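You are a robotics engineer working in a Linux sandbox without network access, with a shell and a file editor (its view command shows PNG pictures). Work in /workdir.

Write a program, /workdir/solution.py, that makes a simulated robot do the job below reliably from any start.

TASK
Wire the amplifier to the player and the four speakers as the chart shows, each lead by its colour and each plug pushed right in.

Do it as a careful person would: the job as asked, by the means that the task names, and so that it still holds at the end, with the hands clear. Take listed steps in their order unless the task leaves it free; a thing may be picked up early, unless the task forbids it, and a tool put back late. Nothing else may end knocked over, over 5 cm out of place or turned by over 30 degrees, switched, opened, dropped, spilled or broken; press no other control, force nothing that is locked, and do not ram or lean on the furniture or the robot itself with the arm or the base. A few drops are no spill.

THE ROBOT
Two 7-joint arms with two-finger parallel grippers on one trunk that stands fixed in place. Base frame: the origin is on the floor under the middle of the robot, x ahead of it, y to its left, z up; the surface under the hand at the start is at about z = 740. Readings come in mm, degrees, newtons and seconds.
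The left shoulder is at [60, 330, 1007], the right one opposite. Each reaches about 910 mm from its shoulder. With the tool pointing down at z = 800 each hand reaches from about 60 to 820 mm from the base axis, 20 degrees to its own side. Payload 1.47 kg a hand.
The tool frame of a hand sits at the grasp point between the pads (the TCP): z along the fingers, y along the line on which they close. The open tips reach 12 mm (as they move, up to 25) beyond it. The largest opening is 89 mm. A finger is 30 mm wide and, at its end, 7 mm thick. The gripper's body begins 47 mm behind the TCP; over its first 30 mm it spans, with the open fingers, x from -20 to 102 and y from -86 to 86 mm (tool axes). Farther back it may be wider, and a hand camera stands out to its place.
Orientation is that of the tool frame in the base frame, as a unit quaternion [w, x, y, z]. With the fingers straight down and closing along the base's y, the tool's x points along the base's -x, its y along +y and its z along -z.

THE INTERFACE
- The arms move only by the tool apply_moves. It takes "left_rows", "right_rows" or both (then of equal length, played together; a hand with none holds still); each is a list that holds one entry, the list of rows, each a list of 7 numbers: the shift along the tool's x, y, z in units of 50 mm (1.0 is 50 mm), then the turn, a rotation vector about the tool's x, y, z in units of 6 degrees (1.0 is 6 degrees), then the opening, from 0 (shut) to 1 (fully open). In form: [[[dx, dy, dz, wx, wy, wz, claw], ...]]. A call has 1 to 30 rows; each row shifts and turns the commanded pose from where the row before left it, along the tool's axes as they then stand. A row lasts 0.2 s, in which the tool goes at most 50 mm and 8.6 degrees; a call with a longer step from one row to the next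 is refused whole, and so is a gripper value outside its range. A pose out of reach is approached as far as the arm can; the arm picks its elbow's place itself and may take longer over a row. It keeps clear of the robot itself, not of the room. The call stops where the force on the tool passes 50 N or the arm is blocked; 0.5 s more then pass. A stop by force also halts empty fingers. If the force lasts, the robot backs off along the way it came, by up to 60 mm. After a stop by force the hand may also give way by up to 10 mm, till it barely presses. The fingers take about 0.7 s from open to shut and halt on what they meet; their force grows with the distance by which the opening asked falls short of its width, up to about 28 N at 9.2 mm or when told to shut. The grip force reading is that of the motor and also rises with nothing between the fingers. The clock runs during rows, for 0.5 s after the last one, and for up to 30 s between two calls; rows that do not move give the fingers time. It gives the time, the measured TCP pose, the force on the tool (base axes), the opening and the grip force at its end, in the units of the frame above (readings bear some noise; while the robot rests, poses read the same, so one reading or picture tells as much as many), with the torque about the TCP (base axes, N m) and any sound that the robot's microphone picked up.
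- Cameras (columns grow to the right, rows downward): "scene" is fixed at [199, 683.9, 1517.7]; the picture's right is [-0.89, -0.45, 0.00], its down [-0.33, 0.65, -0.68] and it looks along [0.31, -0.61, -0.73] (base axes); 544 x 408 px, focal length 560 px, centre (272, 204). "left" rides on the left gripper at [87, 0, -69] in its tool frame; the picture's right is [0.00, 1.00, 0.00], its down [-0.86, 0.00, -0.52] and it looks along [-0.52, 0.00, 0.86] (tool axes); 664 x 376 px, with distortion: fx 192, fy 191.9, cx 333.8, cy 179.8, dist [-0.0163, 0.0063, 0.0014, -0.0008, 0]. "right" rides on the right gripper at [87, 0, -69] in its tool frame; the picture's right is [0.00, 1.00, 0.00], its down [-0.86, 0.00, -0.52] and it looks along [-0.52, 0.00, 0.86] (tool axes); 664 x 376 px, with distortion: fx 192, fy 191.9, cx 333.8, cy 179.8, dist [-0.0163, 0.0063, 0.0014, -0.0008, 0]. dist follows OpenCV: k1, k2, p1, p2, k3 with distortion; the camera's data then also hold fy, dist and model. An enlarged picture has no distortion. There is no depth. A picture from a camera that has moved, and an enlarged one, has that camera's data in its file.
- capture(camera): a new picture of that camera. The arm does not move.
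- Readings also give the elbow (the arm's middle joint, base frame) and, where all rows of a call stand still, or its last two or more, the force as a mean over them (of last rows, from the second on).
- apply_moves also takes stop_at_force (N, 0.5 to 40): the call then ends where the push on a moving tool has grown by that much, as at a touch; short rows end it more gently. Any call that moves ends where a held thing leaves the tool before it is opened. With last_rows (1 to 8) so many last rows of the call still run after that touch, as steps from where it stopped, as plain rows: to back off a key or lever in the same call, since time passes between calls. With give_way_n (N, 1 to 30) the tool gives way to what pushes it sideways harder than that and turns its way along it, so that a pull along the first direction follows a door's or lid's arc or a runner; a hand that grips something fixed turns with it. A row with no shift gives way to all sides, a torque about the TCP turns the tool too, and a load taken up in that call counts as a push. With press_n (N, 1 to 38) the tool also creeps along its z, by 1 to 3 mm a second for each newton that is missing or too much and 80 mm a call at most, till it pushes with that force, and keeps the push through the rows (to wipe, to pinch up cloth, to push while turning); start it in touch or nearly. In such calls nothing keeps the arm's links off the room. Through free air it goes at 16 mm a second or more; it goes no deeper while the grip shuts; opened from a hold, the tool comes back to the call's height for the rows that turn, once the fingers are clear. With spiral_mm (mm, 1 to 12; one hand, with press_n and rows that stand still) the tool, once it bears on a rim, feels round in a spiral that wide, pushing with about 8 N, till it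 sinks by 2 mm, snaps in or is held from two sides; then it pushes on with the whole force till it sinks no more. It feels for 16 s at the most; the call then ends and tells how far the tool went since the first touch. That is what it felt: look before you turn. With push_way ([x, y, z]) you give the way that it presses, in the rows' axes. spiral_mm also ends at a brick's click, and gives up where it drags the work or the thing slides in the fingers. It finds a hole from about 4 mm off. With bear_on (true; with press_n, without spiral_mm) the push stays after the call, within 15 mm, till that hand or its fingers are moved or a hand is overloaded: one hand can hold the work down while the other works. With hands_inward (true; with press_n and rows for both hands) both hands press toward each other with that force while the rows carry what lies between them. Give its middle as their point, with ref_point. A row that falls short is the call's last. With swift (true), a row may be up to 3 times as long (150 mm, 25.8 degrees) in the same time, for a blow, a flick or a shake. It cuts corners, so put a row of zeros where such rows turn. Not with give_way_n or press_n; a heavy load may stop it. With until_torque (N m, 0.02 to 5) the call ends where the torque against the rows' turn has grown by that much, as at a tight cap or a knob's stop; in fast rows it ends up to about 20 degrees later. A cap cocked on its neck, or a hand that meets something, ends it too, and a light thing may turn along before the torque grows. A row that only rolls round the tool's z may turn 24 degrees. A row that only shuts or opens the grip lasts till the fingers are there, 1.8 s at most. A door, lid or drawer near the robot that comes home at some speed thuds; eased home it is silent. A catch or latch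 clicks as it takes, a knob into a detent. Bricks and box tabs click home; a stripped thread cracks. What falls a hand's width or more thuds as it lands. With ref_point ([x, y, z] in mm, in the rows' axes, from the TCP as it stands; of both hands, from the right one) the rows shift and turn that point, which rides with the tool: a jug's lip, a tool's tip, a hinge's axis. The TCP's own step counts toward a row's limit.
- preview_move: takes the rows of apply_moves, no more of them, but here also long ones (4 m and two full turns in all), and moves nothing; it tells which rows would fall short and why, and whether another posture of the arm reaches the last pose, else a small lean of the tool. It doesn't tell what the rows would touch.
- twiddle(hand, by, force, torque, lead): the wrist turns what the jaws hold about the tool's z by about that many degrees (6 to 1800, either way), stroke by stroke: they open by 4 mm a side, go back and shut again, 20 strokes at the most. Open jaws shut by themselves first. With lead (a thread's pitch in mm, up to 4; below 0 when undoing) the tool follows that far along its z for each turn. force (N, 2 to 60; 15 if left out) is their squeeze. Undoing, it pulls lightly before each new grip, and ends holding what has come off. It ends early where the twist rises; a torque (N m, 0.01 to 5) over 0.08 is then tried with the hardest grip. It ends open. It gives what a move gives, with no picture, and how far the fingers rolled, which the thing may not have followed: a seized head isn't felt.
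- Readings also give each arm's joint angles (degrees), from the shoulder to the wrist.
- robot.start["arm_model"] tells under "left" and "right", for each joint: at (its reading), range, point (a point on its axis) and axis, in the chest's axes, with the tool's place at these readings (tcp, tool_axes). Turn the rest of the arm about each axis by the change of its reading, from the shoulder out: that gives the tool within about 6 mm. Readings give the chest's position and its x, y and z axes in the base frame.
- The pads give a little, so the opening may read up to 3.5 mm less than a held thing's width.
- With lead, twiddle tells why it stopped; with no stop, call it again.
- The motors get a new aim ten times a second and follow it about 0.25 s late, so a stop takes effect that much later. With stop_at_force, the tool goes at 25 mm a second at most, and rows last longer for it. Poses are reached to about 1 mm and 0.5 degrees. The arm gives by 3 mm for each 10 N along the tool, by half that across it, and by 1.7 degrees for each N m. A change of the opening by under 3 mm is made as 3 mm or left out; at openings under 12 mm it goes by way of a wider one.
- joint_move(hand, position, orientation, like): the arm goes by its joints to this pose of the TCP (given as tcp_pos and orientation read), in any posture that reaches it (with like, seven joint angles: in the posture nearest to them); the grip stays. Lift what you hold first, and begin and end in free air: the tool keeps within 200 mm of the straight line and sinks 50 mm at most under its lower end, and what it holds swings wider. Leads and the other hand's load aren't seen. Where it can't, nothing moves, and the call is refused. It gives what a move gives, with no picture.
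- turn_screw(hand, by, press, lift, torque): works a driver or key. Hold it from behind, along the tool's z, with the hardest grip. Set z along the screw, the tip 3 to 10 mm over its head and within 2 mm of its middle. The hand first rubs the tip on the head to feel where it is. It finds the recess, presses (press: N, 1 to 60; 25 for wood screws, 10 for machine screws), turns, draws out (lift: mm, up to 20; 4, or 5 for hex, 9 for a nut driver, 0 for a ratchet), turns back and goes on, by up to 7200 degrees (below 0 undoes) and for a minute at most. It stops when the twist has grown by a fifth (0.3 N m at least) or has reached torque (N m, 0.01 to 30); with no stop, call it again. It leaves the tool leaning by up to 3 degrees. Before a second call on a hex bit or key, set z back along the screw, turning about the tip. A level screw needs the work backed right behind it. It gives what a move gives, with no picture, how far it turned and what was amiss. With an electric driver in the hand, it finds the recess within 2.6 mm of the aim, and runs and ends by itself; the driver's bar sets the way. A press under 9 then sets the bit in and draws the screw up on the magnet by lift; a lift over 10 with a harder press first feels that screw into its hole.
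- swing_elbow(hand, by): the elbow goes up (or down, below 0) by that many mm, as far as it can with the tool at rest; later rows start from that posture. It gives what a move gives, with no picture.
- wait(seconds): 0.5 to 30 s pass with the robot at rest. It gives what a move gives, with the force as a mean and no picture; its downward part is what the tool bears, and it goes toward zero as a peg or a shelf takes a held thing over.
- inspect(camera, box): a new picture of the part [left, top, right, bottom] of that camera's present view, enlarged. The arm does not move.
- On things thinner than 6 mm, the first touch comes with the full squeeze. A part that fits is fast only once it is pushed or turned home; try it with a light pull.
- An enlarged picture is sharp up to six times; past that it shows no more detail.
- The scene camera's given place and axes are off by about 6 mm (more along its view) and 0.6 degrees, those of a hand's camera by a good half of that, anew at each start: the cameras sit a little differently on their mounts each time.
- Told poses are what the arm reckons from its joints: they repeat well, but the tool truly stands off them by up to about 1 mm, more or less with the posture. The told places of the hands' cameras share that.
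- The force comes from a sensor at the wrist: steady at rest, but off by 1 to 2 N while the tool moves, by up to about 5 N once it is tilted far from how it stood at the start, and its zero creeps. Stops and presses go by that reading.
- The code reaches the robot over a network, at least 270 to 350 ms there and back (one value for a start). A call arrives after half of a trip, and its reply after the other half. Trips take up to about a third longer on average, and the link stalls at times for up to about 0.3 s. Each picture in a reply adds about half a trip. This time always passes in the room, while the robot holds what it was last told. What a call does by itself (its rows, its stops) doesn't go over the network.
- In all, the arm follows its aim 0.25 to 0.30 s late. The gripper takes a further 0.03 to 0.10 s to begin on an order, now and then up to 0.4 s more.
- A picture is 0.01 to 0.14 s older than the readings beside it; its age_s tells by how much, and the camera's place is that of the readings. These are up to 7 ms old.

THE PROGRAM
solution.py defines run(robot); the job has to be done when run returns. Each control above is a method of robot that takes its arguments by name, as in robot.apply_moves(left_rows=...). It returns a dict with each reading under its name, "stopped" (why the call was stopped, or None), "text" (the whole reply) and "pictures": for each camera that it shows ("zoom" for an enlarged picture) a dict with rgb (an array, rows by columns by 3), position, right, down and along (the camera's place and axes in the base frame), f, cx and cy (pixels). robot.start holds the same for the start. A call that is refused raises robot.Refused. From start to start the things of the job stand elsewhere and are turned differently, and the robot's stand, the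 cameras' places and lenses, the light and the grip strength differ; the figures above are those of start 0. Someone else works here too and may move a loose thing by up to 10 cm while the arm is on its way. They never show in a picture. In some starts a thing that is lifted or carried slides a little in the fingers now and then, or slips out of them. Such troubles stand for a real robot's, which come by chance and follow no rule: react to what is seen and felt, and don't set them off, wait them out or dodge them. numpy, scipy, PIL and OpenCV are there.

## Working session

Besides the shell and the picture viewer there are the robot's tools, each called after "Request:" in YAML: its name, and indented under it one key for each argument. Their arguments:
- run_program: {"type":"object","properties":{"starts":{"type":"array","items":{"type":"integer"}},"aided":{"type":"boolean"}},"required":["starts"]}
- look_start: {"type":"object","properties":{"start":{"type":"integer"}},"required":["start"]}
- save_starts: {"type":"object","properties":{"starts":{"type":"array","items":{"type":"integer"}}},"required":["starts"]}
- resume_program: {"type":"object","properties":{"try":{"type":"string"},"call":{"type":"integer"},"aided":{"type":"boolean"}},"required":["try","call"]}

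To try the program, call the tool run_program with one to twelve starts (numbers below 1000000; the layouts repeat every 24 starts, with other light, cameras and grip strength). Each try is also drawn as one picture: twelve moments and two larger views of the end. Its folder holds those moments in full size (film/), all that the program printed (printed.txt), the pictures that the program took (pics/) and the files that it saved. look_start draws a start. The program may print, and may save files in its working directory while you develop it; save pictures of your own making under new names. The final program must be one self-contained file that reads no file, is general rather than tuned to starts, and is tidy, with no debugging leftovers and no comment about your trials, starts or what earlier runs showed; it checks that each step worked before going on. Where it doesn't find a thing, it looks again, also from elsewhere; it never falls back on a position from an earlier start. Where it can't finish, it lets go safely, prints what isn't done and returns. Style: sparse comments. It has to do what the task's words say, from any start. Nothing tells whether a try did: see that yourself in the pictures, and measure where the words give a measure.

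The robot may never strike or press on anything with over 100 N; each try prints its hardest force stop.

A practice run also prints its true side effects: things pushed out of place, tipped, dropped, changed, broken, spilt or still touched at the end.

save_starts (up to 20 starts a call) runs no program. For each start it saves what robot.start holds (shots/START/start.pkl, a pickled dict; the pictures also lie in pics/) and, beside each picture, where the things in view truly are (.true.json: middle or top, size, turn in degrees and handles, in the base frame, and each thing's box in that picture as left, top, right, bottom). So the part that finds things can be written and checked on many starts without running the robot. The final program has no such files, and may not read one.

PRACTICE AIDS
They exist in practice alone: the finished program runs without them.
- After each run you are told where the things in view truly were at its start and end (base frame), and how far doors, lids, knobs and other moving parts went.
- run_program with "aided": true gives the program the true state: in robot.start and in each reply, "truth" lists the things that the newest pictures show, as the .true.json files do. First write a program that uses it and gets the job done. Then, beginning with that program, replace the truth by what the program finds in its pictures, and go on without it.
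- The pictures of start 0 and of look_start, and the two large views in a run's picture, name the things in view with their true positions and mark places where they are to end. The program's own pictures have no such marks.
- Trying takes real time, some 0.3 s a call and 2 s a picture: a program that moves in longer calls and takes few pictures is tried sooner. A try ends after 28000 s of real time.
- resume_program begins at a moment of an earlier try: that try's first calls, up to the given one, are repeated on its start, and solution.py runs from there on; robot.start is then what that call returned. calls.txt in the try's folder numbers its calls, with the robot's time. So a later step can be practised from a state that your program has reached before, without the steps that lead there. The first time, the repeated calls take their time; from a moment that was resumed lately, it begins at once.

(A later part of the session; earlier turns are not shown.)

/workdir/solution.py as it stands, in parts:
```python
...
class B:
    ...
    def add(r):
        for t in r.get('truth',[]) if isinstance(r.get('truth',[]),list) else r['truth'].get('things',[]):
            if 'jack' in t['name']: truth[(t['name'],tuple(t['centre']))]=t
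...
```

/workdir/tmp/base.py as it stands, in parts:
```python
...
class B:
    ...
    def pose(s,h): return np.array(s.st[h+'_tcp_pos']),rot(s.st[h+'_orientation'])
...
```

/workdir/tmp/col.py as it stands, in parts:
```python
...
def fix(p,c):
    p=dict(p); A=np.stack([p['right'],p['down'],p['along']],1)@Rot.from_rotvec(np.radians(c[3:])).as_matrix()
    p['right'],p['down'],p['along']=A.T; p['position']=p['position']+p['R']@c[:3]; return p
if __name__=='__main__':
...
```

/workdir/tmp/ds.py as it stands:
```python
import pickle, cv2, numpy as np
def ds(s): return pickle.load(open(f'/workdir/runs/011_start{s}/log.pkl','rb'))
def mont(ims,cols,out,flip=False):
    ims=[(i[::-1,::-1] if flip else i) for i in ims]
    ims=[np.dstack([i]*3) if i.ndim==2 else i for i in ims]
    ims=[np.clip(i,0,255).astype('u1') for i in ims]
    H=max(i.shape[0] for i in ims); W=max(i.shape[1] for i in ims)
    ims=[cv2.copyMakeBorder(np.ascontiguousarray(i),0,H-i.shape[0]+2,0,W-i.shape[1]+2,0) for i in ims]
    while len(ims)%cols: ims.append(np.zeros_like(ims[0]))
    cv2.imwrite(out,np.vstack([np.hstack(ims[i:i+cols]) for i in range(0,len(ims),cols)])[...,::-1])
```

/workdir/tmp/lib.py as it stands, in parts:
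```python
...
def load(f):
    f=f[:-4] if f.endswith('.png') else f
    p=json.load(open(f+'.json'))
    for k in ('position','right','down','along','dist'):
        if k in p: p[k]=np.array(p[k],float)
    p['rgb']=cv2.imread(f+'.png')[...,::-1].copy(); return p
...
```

View /workdir/tmp/m0.png

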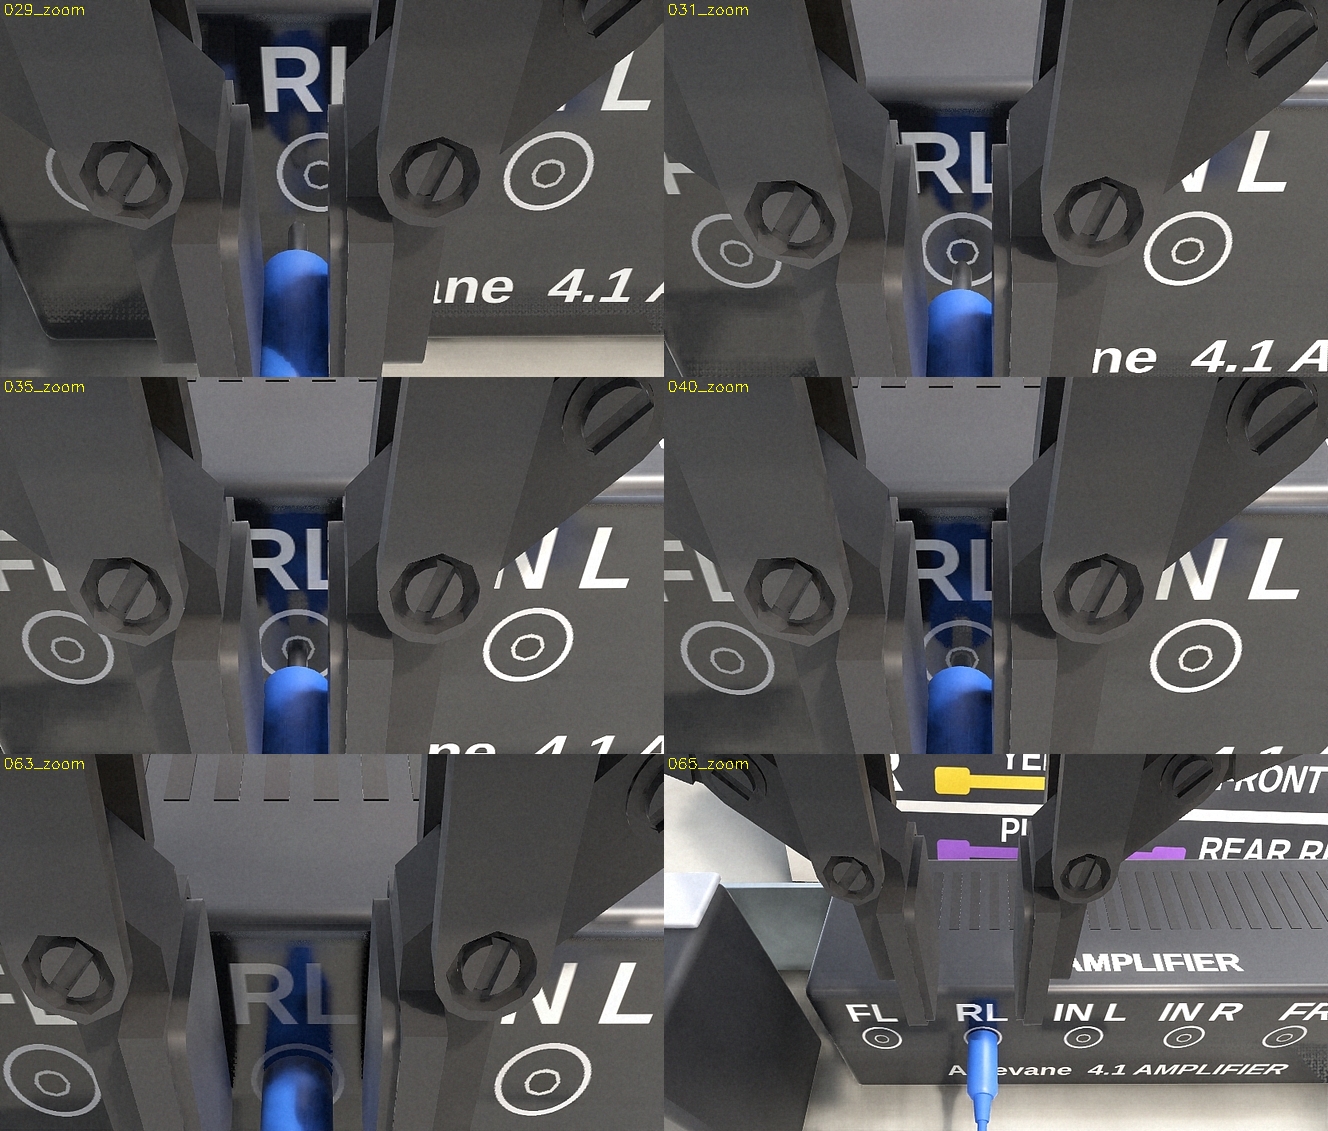

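```bash
cd /workdir; mkdir -p src; cat > src/a_vision.py <<'E'
"""Wire the amplifier to the player and the four speakers. Units: mm, degrees, newtons."""
from dataclasses import dataclass
from functools import lru_cache

import cv2
import numpy as np
from PIL import Image, ImageDraw, ImageFont
from scipy.ndimage import map_coordinates
from scipy.spatial.transform import Rotation

TABLE = 740.0
SOCKET_Z = TABLE + 45
DEPTH = 80.0
UP = np.array([0.0, 0.0, 1.0])

# A plug, measured from the middle of its barrel.
RADIUS, BARREL, PIN_TIP, BOOT = 6.0, 13.0, 27.0, 24.0

SPEAKERS = ("FL", "RL", "FR", "RR")
WIDTH = {"AMPLIFIER": 260.0, "PLAYER": 100.0, **dict.fromkeys(SPEAKERS, 70.0)}
HEIGHT = {"AMPLIFIER": 72.0, "PLAYER": 72.0, **dict.fromkeys(SPEAKERS, 100.0)}

# The chart: each lead's two sockets, as (device, offset to the left of its middle).
CHART = {
    "blue": (("AMPLIFIER", 66.0), ("RL", 0.0)),
    "red": (("AMPLIFIER", -22.0), ("PLAYER", -22.0)),
    "white": (("AMPLIFIER", 22.0), ("PLAYER", 22.0)),
    "yellow": (("AMPLIFIER", -66.0), ("FR", 0.0)),
    "green": (("AMPLIFIER", 110.0), ("FL", 0.0)),
    "purple": (("AMPLIFIER", -110.0), ("RR", 0.0)),
}
HUES = {"red": 30, "yellow": 80, "green": 166, "blue": -107, "purple": -57}


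# ---------------------------------------------------------------- geometry

def wrap(angle):
    return (angle + 180) % 360 - 180


def unit(v):
    return v / np.linalg.norm(v, axis=-1, keepdims=True)


def heading(yaw, pitch=0.0):
    yaw, pitch = np.broadcast_arrays(np.radians(yaw), np.radians(pitch))
    return np.stack([np.cos(yaw) * np.cos(pitch), np.sin(yaw) * np.cos(pitch), np.sin(pitch)], -1)


def left_of(yaw):
    return heading(np.add(yaw, 90))


def climb(score, start, spread, rounds=8, count=160):
    """Maximise a vectorised score near start (cross-entropy method)."""
    rng = np.random.default_rng(0)
    best, mean, spread = np.array(start, float), np.array(start, float), np.array(spread, float)
    for _ in range(rounds):
        trials = np.vstack([best, mean, mean + spread * rng.standard_normal((count, len(mean)))])
        values = score(trials)
        elite = trials[np.argsort(-values)[:count // 10]]
        best, mean, spread = elite[0], elite.mean(0), 0.7 * elite.std(0) + 0.3 * spread
    return best, values.max()


@dataclass
class Device:
    name: str
    x: float  # x, y: the middle of the face that bears the sockets
    y: float
    yaw: float

    def point(self, back=0.0, left=0.0, z=TABLE):
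        back, left, z = (np.asarray(v, float)[..., None] for v in (back, left, z))
        return np.array([self.x, self.y, 0]) + back * heading(self.yaw) + left * left_of(self.yaw) + z * UP

    def corners(self, z=TABLE):
        half = WIDTH[self.name] / 2
        return self.point([0, 0, DEPTH, DEPTH], [-half, half, half, -half], z)

    def distance(self, points):
        """Level distance from the footprint, negative inside it."""
        d = points - self.point(DEPTH / 2)
        out = np.abs(np.stack([d @ heading(self.yaw), d @ left_of(self.yaw)], -1))
        out -= [DEPTH / 2, WIDTH[self.name] / 2]
        return np.linalg.norm(np.maximum(out, 0), axis=-1) + np.minimum(out.max(-1), 0)


@dataclass
class Plug:
    pos: np.ndarray
    yaw: float
    pitch: float = 0.0
    score: float = 0.0

    def point(self, ahead):
        return self.pos + np.asarray(ahead, float)[..., None] * heading(self.yaw, self.pitch)


# ------------------------------------------------------------------ vision

class View:
    """An undistorted picture with its camera's pose."""

    def __init__(self, picture, shift=(0, 0, 0), turn=(0, 0, 0), cast=(1, 1, 1)):
        self.rgb = cv2.GaussianBlur(np.float32(picture["rgb"]) / np.float32(cast), (0, 0), 0.7)
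        self.grey = self.rgb.mean(2)
        self.origin = np.array(picture["position"]) + shift
        axes = np.array([picture[k] for k in ("right", "down", "along")]).T
        self.axes = axes @ Rotation.from_rotvec(turn, degrees=True).as_matrix()
        self.f = picture["f"]
        self.centre = np.array([picture["cx"], picture["cy"]]) - 0.5

    def project(self, points):
        d = (points - self.origin) @ self.axes
        return self.f * d[..., :2] / np.maximum(d[..., 2:], 1) + self.centre

    def sees(self, points):
        uv = self.project(points)
        return ((uv > 1) & (uv < np.array(self.grey.shape[::-1]) - 2)).all(-1)

    def sample(self, image, points):
        uv = self.project(points)
        return map_coordinates(image, [uv[..., 1], uv[..., 0]], order=1, mode="nearest")

    def plan(self, image, xs, ys, z):
        """The image as it would lie on a level plane: rows along x, columns along y."""
        grid = np.stack(np.broadcast_arrays(xs[:, None], ys[None], z), -1)
        uv = np.float32(self.project(grid))
        return cv2.remap(image, uv[..., 0], uv[..., 1], cv2.INTER_LINEAR)

    def along_ray(self, point, z):
        d = point - self.origin
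        return self.origin + d * (z - self.origin[2]) / d[2]

    def chroma(self):
        r, g, b = np.moveaxis(self.rgb, 2, 0)
        return (r - g) / 2 ** 0.5, (r + g - 2 * b) / 6 ** 0.5

    def background(self):
        """Brightness of the table round each pixel."""
        small = np.uint8(np.clip(cv2.resize(self.grey, None, fx=0.2, fy=0.2, interpolation=cv2.INTER_AREA), 0, 255))
        smooth = cv2.GaussianBlur(np.float32(cv2.medianBlur(small, 25)), (0, 0), 2)
        return np.maximum(cv2.resize(smooth, self.grey.shape[::-1]), 0.6 * np.percentile(small, 80))

    def ink(self, colour):
        """How much each pixel looks like that lead, from about 0 to 1."""
        a, b = self.chroma()
        size, level = np.hypot(a, b), self.background()
        if colour == "white":
            plain = np.clip(2 - size / level / 0.1, 0, 1)
            return np.clip((self.grey / level - 1) / 0.3, -0.3, 1) * plain
        off = np.abs(wrap(np.degrees(np.arctan2(b, a)) - HUES[colour]))
        return np.clip(size / level / 0.35, 0, 1) * np.clip((24 - off) / 10, 0, 1)


def finger_outline(width):
    """Points just inside and just outside the open fingers' outline, in the tool frame."""
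    h = width / 2
    edges = (((15, h + 3, 11), (15, h + 6, 11), (0.6, 0, 0.7)),
             ((-9, h, 11), (10, h, 11), (0, -0.8, 0.3)),
             ((-14.8, h, 1), (-14.8, h, 8), (0, -0.9, 0)),
             ((15.6, h + 7, -3), (15.6, h + 7, 9), (0, 0.9, 0)))
    points = np.vstack([np.linspace(a, b, 10) for a, b, _ in edges])
    normals = np.repeat([n for _, _, n in edges], 10, 0)
    points, normals = (np.vstack([v, v * [1, -1, 1]]) for v in (points, normals))
    return points, normals


def fit_camera(picture, tcp, frame, width):
    """The camera's true offset (tool frame) and roll, from where its own fingers show."""
    view = View(picture)
    points, normals = (v @ frame.T for v in finger_outline(width))
    level = np.percentile(view.grey, 75)

    def score(trials, reach):
        seen = tcp + points - (trials[:, :3] @ frame.T)[:, None] - view.origin
        seen -= np.radians(trials[:, 3, None, None]) * np.cross(view.axes[:, 2], seen)
        step = [view.sample(view.grey, view.origin + seen + k * reach * normals) for k in (1, -1)]
        return np.clip((step[0] - step[1]) / level, -0.2, 0.8).mean(1)

    grid = np.mgrid[-12:13:1.5, -12:13:1.5, -14:15:1.5, 0:1].reshape(4, -1).T
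    best = grid[score(grid, 1.5).argmax()]
    best, _ = climb(lambda t: score(t, 0.8), best, (1, 1, 1, 0.3))
    best, quality = climb(lambda t: score(t, 0.35), best, (0.4, 0.4, 0.4, 0.2))
    table = view.rgb[(view.grey > 0.8 * level) & (view.grey < 1.1 * level)]
    cast = np.median(table / table.mean(1, keepdims=True), 0)
    return best[:3], (0, 0, best[3]), cast, quality


def lettering(text, width, height):
    canvas = Image.new("L", (800, 160))
    ImageDraw.Draw(canvas).text((20, 20), text, 255, ImageFont.load_default(100), stroke_width=3)
    return np.float32(canvas.crop(canvas.getbbox()).resize((width, height), Image.LANCZOS)) / 255


@lru_cache(None)
def top_pattern(name):
    """A device's top, at 4 pixels a mm: rows run back from the face, columns to the left."""
    def put(patch, back):
        row, col = round(4 * back - patch.shape[0] / 2), (top.shape[1] - patch.shape[1]) // 2
        top[row:row + patch.shape[0], col:col + patch.shape[1]] = patch[::-1, ::-1]

    if name in SPEAKERS:
        top = np.zeros((4 * 76, 4 * 64), "f4")
        top[4 * 55:] = 0.6
        put(lettering(name, 114, 64), 26.5)
    else:
        top = np.zeros((4 * 28, 4 * 88), "f4")
        put(lettering(name, {"AMPLIFIER": 280, "PLAYER": 200}[name], 38), 15)
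    return cv2.GaussianBlur(top, (0, 0), 2.5)


def fit_device(view, guess):
    top = top_pattern(guess.name)[12::4, 2::4]
    back, left = np.meshgrid(3.1 + np.arange(top.shape[0]), np.arange(top.shape[1]) - (top.shape[1] - 1) / 2,
                             indexing="ij")
    keep = (np.abs(cv2.Laplacian(cv2.blur(top, (3, 3)), -1)) > 0.005) | (np.arange(top.size) % 5 == 0).reshape(top.shape)
    back, left, model = back[keep], left[keep], unit(top[keep] - top[keep].mean())
    z = TABLE + HEIGHT[guess.name]

    def score(trials):
        points = np.array([Device(guess.name, *t).point(back, left, z) for t in trials])
        seen = view.sample(view.grey, points)
        seen -= seen.mean(1, keepdims=True)
        return seen @ model / (np.linalg.norm(seen, axis=1) + 1)

    best, quality = climb(score, (guess.x, guess.y, guess.yaw), (0.8, 0.8, 1.5), 6, 50)
    return Device(guess.name, *best), quality


def find_device(view, name, xs, ys):
    """The best match for the device's top in that region, and how good it is."""
    plan = view.plan(view.grey, xs, ys, TABLE + HEIGHT[name])
    top = cv2.resize(top_pattern(name), None, fx=0.25, fy=0.25, interpolation=cv2.INTER_AREA)
    middle = ((plan.shape[1] - 1) / 2, (plan.shape[0] - 1) / 2)
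    found = []
    for yaw in range(-48, 49, 6) if name in SPEAKERS else range(-32, 33, 4):
        turn = cv2.getRotationMatrix2D(middle, -yaw, 1)
        corners = cv2.transform(np.float32([[(a, b) for a in (0, len(ys)) for b in (0, len(xs))]]), turn)[0]
        turn[:, 2] -= corners.min(0)
        turned = cv2.warpAffine(plan, turn, tuple(int(v) for v in np.ptp(corners, axis=0)))
        match = cv2.matchTemplate(turned, top, cv2.TM_CCOEFF)
        spread = cv2.sqrBoxFilter(turned, -1, top.shape[::-1], anchor=(0, 0)) \
            - cv2.boxFilter(turned, -1, top.shape[::-1], anchor=(0, 0)) ** 2
        match /= top.size * top.std() * np.sqrt(np.maximum(spread, 200))[:match.shape[0], :match.shape[1]]
        _, value, _, (col, row) = cv2.minMaxLoc(match)
        col, row = cv2.invertAffineTransform(turn) @ (col + (top.shape[1] - 1) / 2, row - 0.5, 1)
        found.append((value, Device(name, xs[0] + row, ys[0] + col, yaw)))
    found.sort(key=lambda item: -item[0])
    return max((fit_device(view, guess) for _, guess in found[:2]), key=lambda item: item[1])
E
cat > tmp/t1.py <<'E'
import sys,time; sys.path[:0]=['tmp','src']
from ds import *
from a_vision import *
C=np.load('tmp/C.npy'); CAL={}
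for s in range(12):
    l,T=ds(s)
    for j,h in enumerate(('left','right')):
        p=l['cal_'+h]; t=time.time(); c=fit_camera(p,p['tcp'],p['R'],p['width']); CAL[s,h]=c
        print(s,h,c[0].round(1),round(c[1][2],2),c[2].round(2),round(c[3],2),C[2*s+j][[0,1,2,5]].round(1),round(time.time()-t,2))
pickle.dump(CAL,open('tmp/CAL.pkl','wb'))
E
python tmp/t1.py
cat >> tmp/ds.py <<'E'
def view(s,k,l=None):
    from a_vision import View
    l=l or ds(s)[0]; p=l[k]; c=pickle.load(open('/workdir/tmp/CAL.pkl','rb'))[s,'right' if 'right' in k else 'left']
    return View(p,p['R']@c[0],c[1],c[2])
E
cat > tmp/t2.py <<'E'
import sys,time; sys.path[:0]=['tmp','src']
from ds import *
from a_vision import *
for s in (0,1,2,3):
    l,T=ds(s)
    for k in ('dev_left1','dev_left0','dev_right1','dev_right0'):
        v=view(s,k,l); t=time.time(); o=[]
        for n in WIDTH:
            d,q=find_device(v,n,np.arange(330.,720),np.arange(-450.,650)); o.append('%s(%.0f,%.0f,%.0f)%.2f'%(n[:3],d.x,d.y,d.yaw,q))
        print(s,k,*o,round(time.time()-t,1))
E
python tmp/t2.py
```

```text
0 left [-5.3 -1.6  3.6] 0.73 [1.04 1.   0.96] 0.52 [-5.4 -2.1  2.1  0.7] 0.19
0 right [-1.1 -3.9 -1.4] 0.32 [1.03 1.01 0.96] 0.5 [-1.4 -3.2 -3.3  0.4] 0.13
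1 left [ 3.5  1.  -5.8] -0.37 [0.99 1.01 1.  ] 0.39 [ 3.5  1.1 -7.1 -0.3] 0.14
1 right [1.3 0.9 3.5] 0.2 [0.98 1.01 1.02] 0.46 [1.2 0.6 1.9 0.2] 0.14
2 left [-0.9  2.6  2.5] -0.33 [1.05 1.01 0.94] 0.58 [-1.2  2.9  0.8 -0.3] 0.14
2 right [ 2.  -1.4 -5. ] -0.14 [1.08 1.01 0.91] 0.58 [ 1.6 -0.9 -6.9 -0.1] 0.14
3 left [-4.4  1.   1.9] 0.14 [0.96 1.01 1.03] 0.42 [-4.7  1.4  0.2  0.1] 0.14
3 right [ 1.1 -0.3  1.9] -0.17 [0.95 1.01 1.04] 0.54 [ 1.   0.5  0.2 -0. ] 0.13
4 left [-0.5  2.4  3. ] -0.08 [1.02 1.01 0.97] 0.56 [-0.2  2.   1.9 -0.1] 0.14
4 right [-4.5  0.4  4.3] 0.12 [1.05 1.01 0.94] 0.65 [-4.5  0.8  3.   0.1] 0.14
5 left [ 5.5 -2.7 -5.1] 0.1 [1.01 1.01 0.98] 0.63 [ 5.4 -3.5 -6.6  0.1] 0.14
5 right [-2.5 -3.2  2.5] -0.07 [1.02 1.01 0.97] 0.66 [-2.4 -3.4  1.2 -0.1] 0.14
6 left [ 2.  -1.1  2.7] -0.25 [1.01 0.99 0.99] 0.48 [ 1.3 -1.   0.4 -0.2] 0.13
6 right [ 1.6  0.5 -2.2] -0.0 [1.01 1.01 0.97] 0.47 [ 1.5  0.6 -3.8 -0. ] 0.13
7 left [-0.6  3.1 -4. ] -0.28 [0.99 1.   1.  ] 0.64 [-1.   2.5 -6.  -0.3] 0.14
7 right [ 4.7  3.2 -5.5] -0.06 [0.91 1.01 1.08] 0.6 [ 4.7  3.8 -6.9 -0. ] 0.15
8 left [-0.5  0.5  3.9] 0.12 [1.02 0.99 1.  ] 0.7 [-0.8  0.3  2.   0.1] 0.14
8 right [-1.2  2.4  2. ] -0.2 [1.02 1.   0.97] 0.68 [-0.8  2.9  1.2 -0.1] 0.13
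9 left [4.5 3.  2.7] -0.2 [0.95 1.   1.05] 0.63 [ 4.3  2.8  1.  -0.2] 0.13
9 right [-0.8  4.5  8.9] 0.58 [0.99 1.01 1.  ] 0.62 [-0.7  4.2  7.5  0.6] 0.14
10 left [-0.3  1.   2.9] -0.07 [1. 1. 1.] 0.42 [-0.8 -0.   0.9 -0.2] 0.14
10 right [ 0.8 -2.2  3.9] -0.32 [1.   0.99 1.01] 0.42 [ 0.2 -1.4  1.8 -0.3] 0.13
11 left [-4.7 -1.8  3.1] -0.25 [1.03 1.01 0.96] 0.64 [-4.9 -2.1  1.4 -0.3] 0.14
11 right [ 1.3 -2.3 -3.1] -0.21 [1.04 1.01 0.95] 0.75 [ 1.4 -1.5 -4.4 -0.2] 0.14
0 dev_left1 AMP(666,183,-4)0.63 PLA(666,175,-4)0.55 FL(468,431,-1)0.95 RL(432,322,1)0.97 FR(468,431,-2)0.81 RR(432,322,1)0.83 2.8
0 dev_left0 AMP(483,138,-0)0.90 PLA(457,-67,-4)0.87 FL(432,321,1)0.91 RL(432,322,1)0.97 FR(432,321,1)0.75 RR(432,322,1)0.83 2.6
0 dev_right1 AMP(486,143,0)0.92 PLA(461,-63,-4)0.89 FL(474,-182,5)0.83 RL(475,-181,5)0.77 FR(474,-182,5)0.90 RR(474,-181,3)0.85 2.8
0 dev_right0 AMP(459,-89,-4)0.42 PLA(504,-288,-7)0.42 FL(474,-182,5)0.83 RL(472,-281,-4)0.83 FR(474,-182,5)0.90 RR(471,-281,-5)0.89 2.8
1 dev_left1 AMP(648,195,-0)0.61 PLA(648,184,0)0.53 FL(479,423,7)0.94 RL(467,326,5)0.97 FR(479,423,7)0.79 RR(467,326,4)0.83 2.7
1 dev_left0 AMP(469,133,-0)0.89 PLA(463,-65,-1)0.86 FL(467,326,5)0.90 RL(467,326,5)0.97 FR(467,326,4)0.74 RR(467,326,3)0.83 2.7
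1 dev_right1 AMP(469,133,-1)0.86 PLA(460,-63,-2)0.88 FL(476,-175,1)0.85 RL(476,-175,1)0.79 FR(476,-175,-0)0.93 RR(476,-174,-0)0.87 2.7
1 dev_right0 AMP(459,-89,-2)0.49 PLA(460,-63,-2)0.71 FL(476,-175,1)0.85 RL(439,-277,-9)0.84 FR(476,-175,-0)0.93 RR(438,-277,-10)0.89 2.7
2 dev_left1 AMP(632,239,-7)0.55 PLA(627,194,-7)0.50 FL(510,432,-1)0.93 RL(508,336,-13)0.96 FR(510,432,-1)0.79 RR(508,336,-13)0.82 2.8
2 dev_left0 AMP(536,140,0)0.87 PLA(516,-70,-4)0.84 FL(508,336,-13)0.90 RL(508,336,-12)0.96 FR(508,336,-13)0.74 RR(508,336,-13)0.82 2.8
2 dev_right1 AMP(536,141,-0)0.88 PLA(515,-69,-5)0.88 FL(518,-183,-3)0.84 RL(519,-182,-3)0.78 FR(518,-182,-4)0.92 RR(518,-182,-4)0.86 2.9
2 dev_right0 AMP(658,-37,-7)0.61 PLA(515,-69,-5)0.88 FL(518,-183,-3)0.84 RL(532,-277,-1)0.84 FR(518,-182,-4)0.92 RR(531,-277,-1)0.89 3.0
3 dev_left1 AMP(339,263,4)0.31 PLA(339,252,4)0.27 FL(484,425,-0)0.94 RL(467,320,3)0.97 FR(484,425,-0)0.79 RR(467,320,3)0.83 2.8
3 dev_left0 AMP(471,136,-3)0.89 PLA(484,-68,0)0.84 FL(467,320,4)0.90 RL(467,321,3)0.97 FR(467,320,3)0.73 RR(467,320,3)0.83 2.8
3 dev_right1 AMP(470,137,-3)0.88 PLA(485,-67,0)0.88 FL(485,-180,1)0.84 RL(485,-180,1)0.79 FR(485,-180,-0)0.91 RR(485,-180,-0)0.87 2.8
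3 dev_right0 AMP(646,-50,4)0.64 PLA(485,-67,-0)0.80 FL(485,-181,1)0.84 RL(485,-275,1)0.85 FR(485,-180,0)0.92 RR(485,-275,0)0.91 2.5
```

```bash
cd /workdir; cat > tmp/t3.py <<'E'
import sys,time; sys.path[:0]=['tmp','src']
from ds import *
from a_vision import *
acc={}
for s in range(12):
    l,T=ds(s)
    for k,names in (('dev_left1',('FL','RL')),('dev_left0',('AMPLIFIER',)),('dev_right1',('PLAYER','FR')),('dev_right0',('RR',))):
        v=view(s,k,l)
        for n in names:
            d,q=find_device(v,n,np.arange(330.,700),np.arange(-400.,600))
            print(s,n,round(d.x),round(d.y),round(d.yaw),round(q,2),end=' | ')
            if q>.85:
                b=np.arange(90,-10,-.25)[:,None]; e=np.arange(WIDTH[n]/2+10,-WIDTH[n]/2-10,-.25)[None]
                im=v.sample(v.grey,d.point(b,e,TABLE+HEIGHT[n])); acc.setdefault(n,[]).append(im)
    print()
ims=[]
for n in ('FL','RL','FR','RR','PLAYER','AMPLIFIER'):
    im=np.median(acc[n],0); im=np.dstack([im]*3); t=top_pattern(n)[::-1,::-1]; c=(im.shape[1]-t.shape[1])//2
    im[360-t.shape[0]:360,c:c+t.shape[1],0]=t*255; im[360,:,1]=255; im[40,:,1]=255; im[:,40,1]=255; im[:,-40,1]=255; ims.append(im)
mont([np.hstack(ims[:4]),np.hstack(ims[4:])[:,:1500]],1,'tmp/m0.png')
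E
python tmp/t3.py
```

```text
0 FL 468 431 -1 0.95 | 0 RL 432 322 1 0.97 | 0 AMPLIFIER 483 138 0 0.9 | 0 PLAYER 461 -63 -4 0.89 | 0 FR 474 -182 4 0.9 | 0 RR 471 -281 -5 0.89 | 
1 FL 479 423 7 0.94 | 1 RL 467 326 5 0.97 | 1 AMPLIFIER 469 133 0 0.89 | 1 PLAYER 460 -63 -2 0.88 | 1 FR 476 -175 0 0.93 | 1 RR 438 -277 -10 0.89 | 
2 FL 510 432 -1 0.93 | 2 RL 508 336 -13 0.96 | 2 AMPLIFIER 536 140 0 0.87 | 2 PLAYER 515 -69 -5 0.88 | 2 FR 518 -182 -4 0.92 | 2 RR 531 -277 -1 0.89 | 
3 FL 484 425 0 0.94 | 3 RL 467 320 3 0.97 | 3 AMPLIFIER 471 136 -3 0.89 | 3 PLAYER 485 -67 0 0.88 | 3 FR 485 -180 0 0.91 | 3 RR 485 -275 0 0.91 | 
4 FL 482 365 2 0.94 | 4 RL 482 365 2 0.88 | 4 AMPLIFIER 560 135 -5 0.86 | 4 PLAYER 582 -65 0 0.86 | 4 FR 562 -172 1 0.93 | 4 RR 558 -280 -4 0.91 | 
5 FL 536 424 0 0.92 | 5 RL 520 316 14 0.96 | 5 AMPLIFIER 535 138 0 0.9 | 5 PLAYER 500 -68 0 0.9 | 5 FR 495 -184 7 0.91 | 5 RR 521 -274 -17 0.9 | 
6 FL 485 426 0 0.94 | 6 RL 486 331 0 0.96 | 6 AMPLIFIER 471 135 7 0.89 | 6 PLAYER 486 -68 0 0.9 | 6 FR 483 -176 -3 0.91 | 6 RR 483 -176 -3 0.86 | 
7 FL 432 369 -5 0.94 | 7 RL 534 333 -1 0.95 | 7 AMPLIFIER 539 137 0 0.91 | 7 PLAYER 535 -66 0 0.87 | 7 FR 535 -179 0 0.93 | 7 RR 494 -268 0 0.91 | 
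8 FL 476 402 -22 0.95 | 8 RL 477 402 -22 0.88 | 8 AMPLIFIER 566 140 -6 0.89 | 8 PLAYER 583 -66 0 0.85 | 8 FR 577 -174 -1 0.91 | 8 RR 567 -275 3 0.9 | 
9 FL 497 486 -5 0.93 | 9 RL 504 388 -7 0.96 | 9 AMPLIFIER 524 193 3 0.9 | 9 PLAYER 532 -3 -4 0.86 | 9 FR 517 -123 5 0.93 | 9 RR 533 -226 0 0.92 | 
10 FL 379 354 30 0.96 | 10 RL 485 329 0 0.96 | 10 AMPLIFIER 484 138 0 0.88 | 10 PLAYER 452 -60 -8 0.88 | 10 FR 462 -180 3 0.9 | 10 RR 476 -278 -7 0.9 | 
11 FL 565 517 6 0.9 | 11 RL 557 424 -6 0.94 | 11 AMPLIFIER 567 236 -2 0.88 | 11 PLAYER 580 40 -4 0.89 | 11 FR 566 -179 -11 0.81 | 11 RR 566 -179 -11 0.86 | 
```

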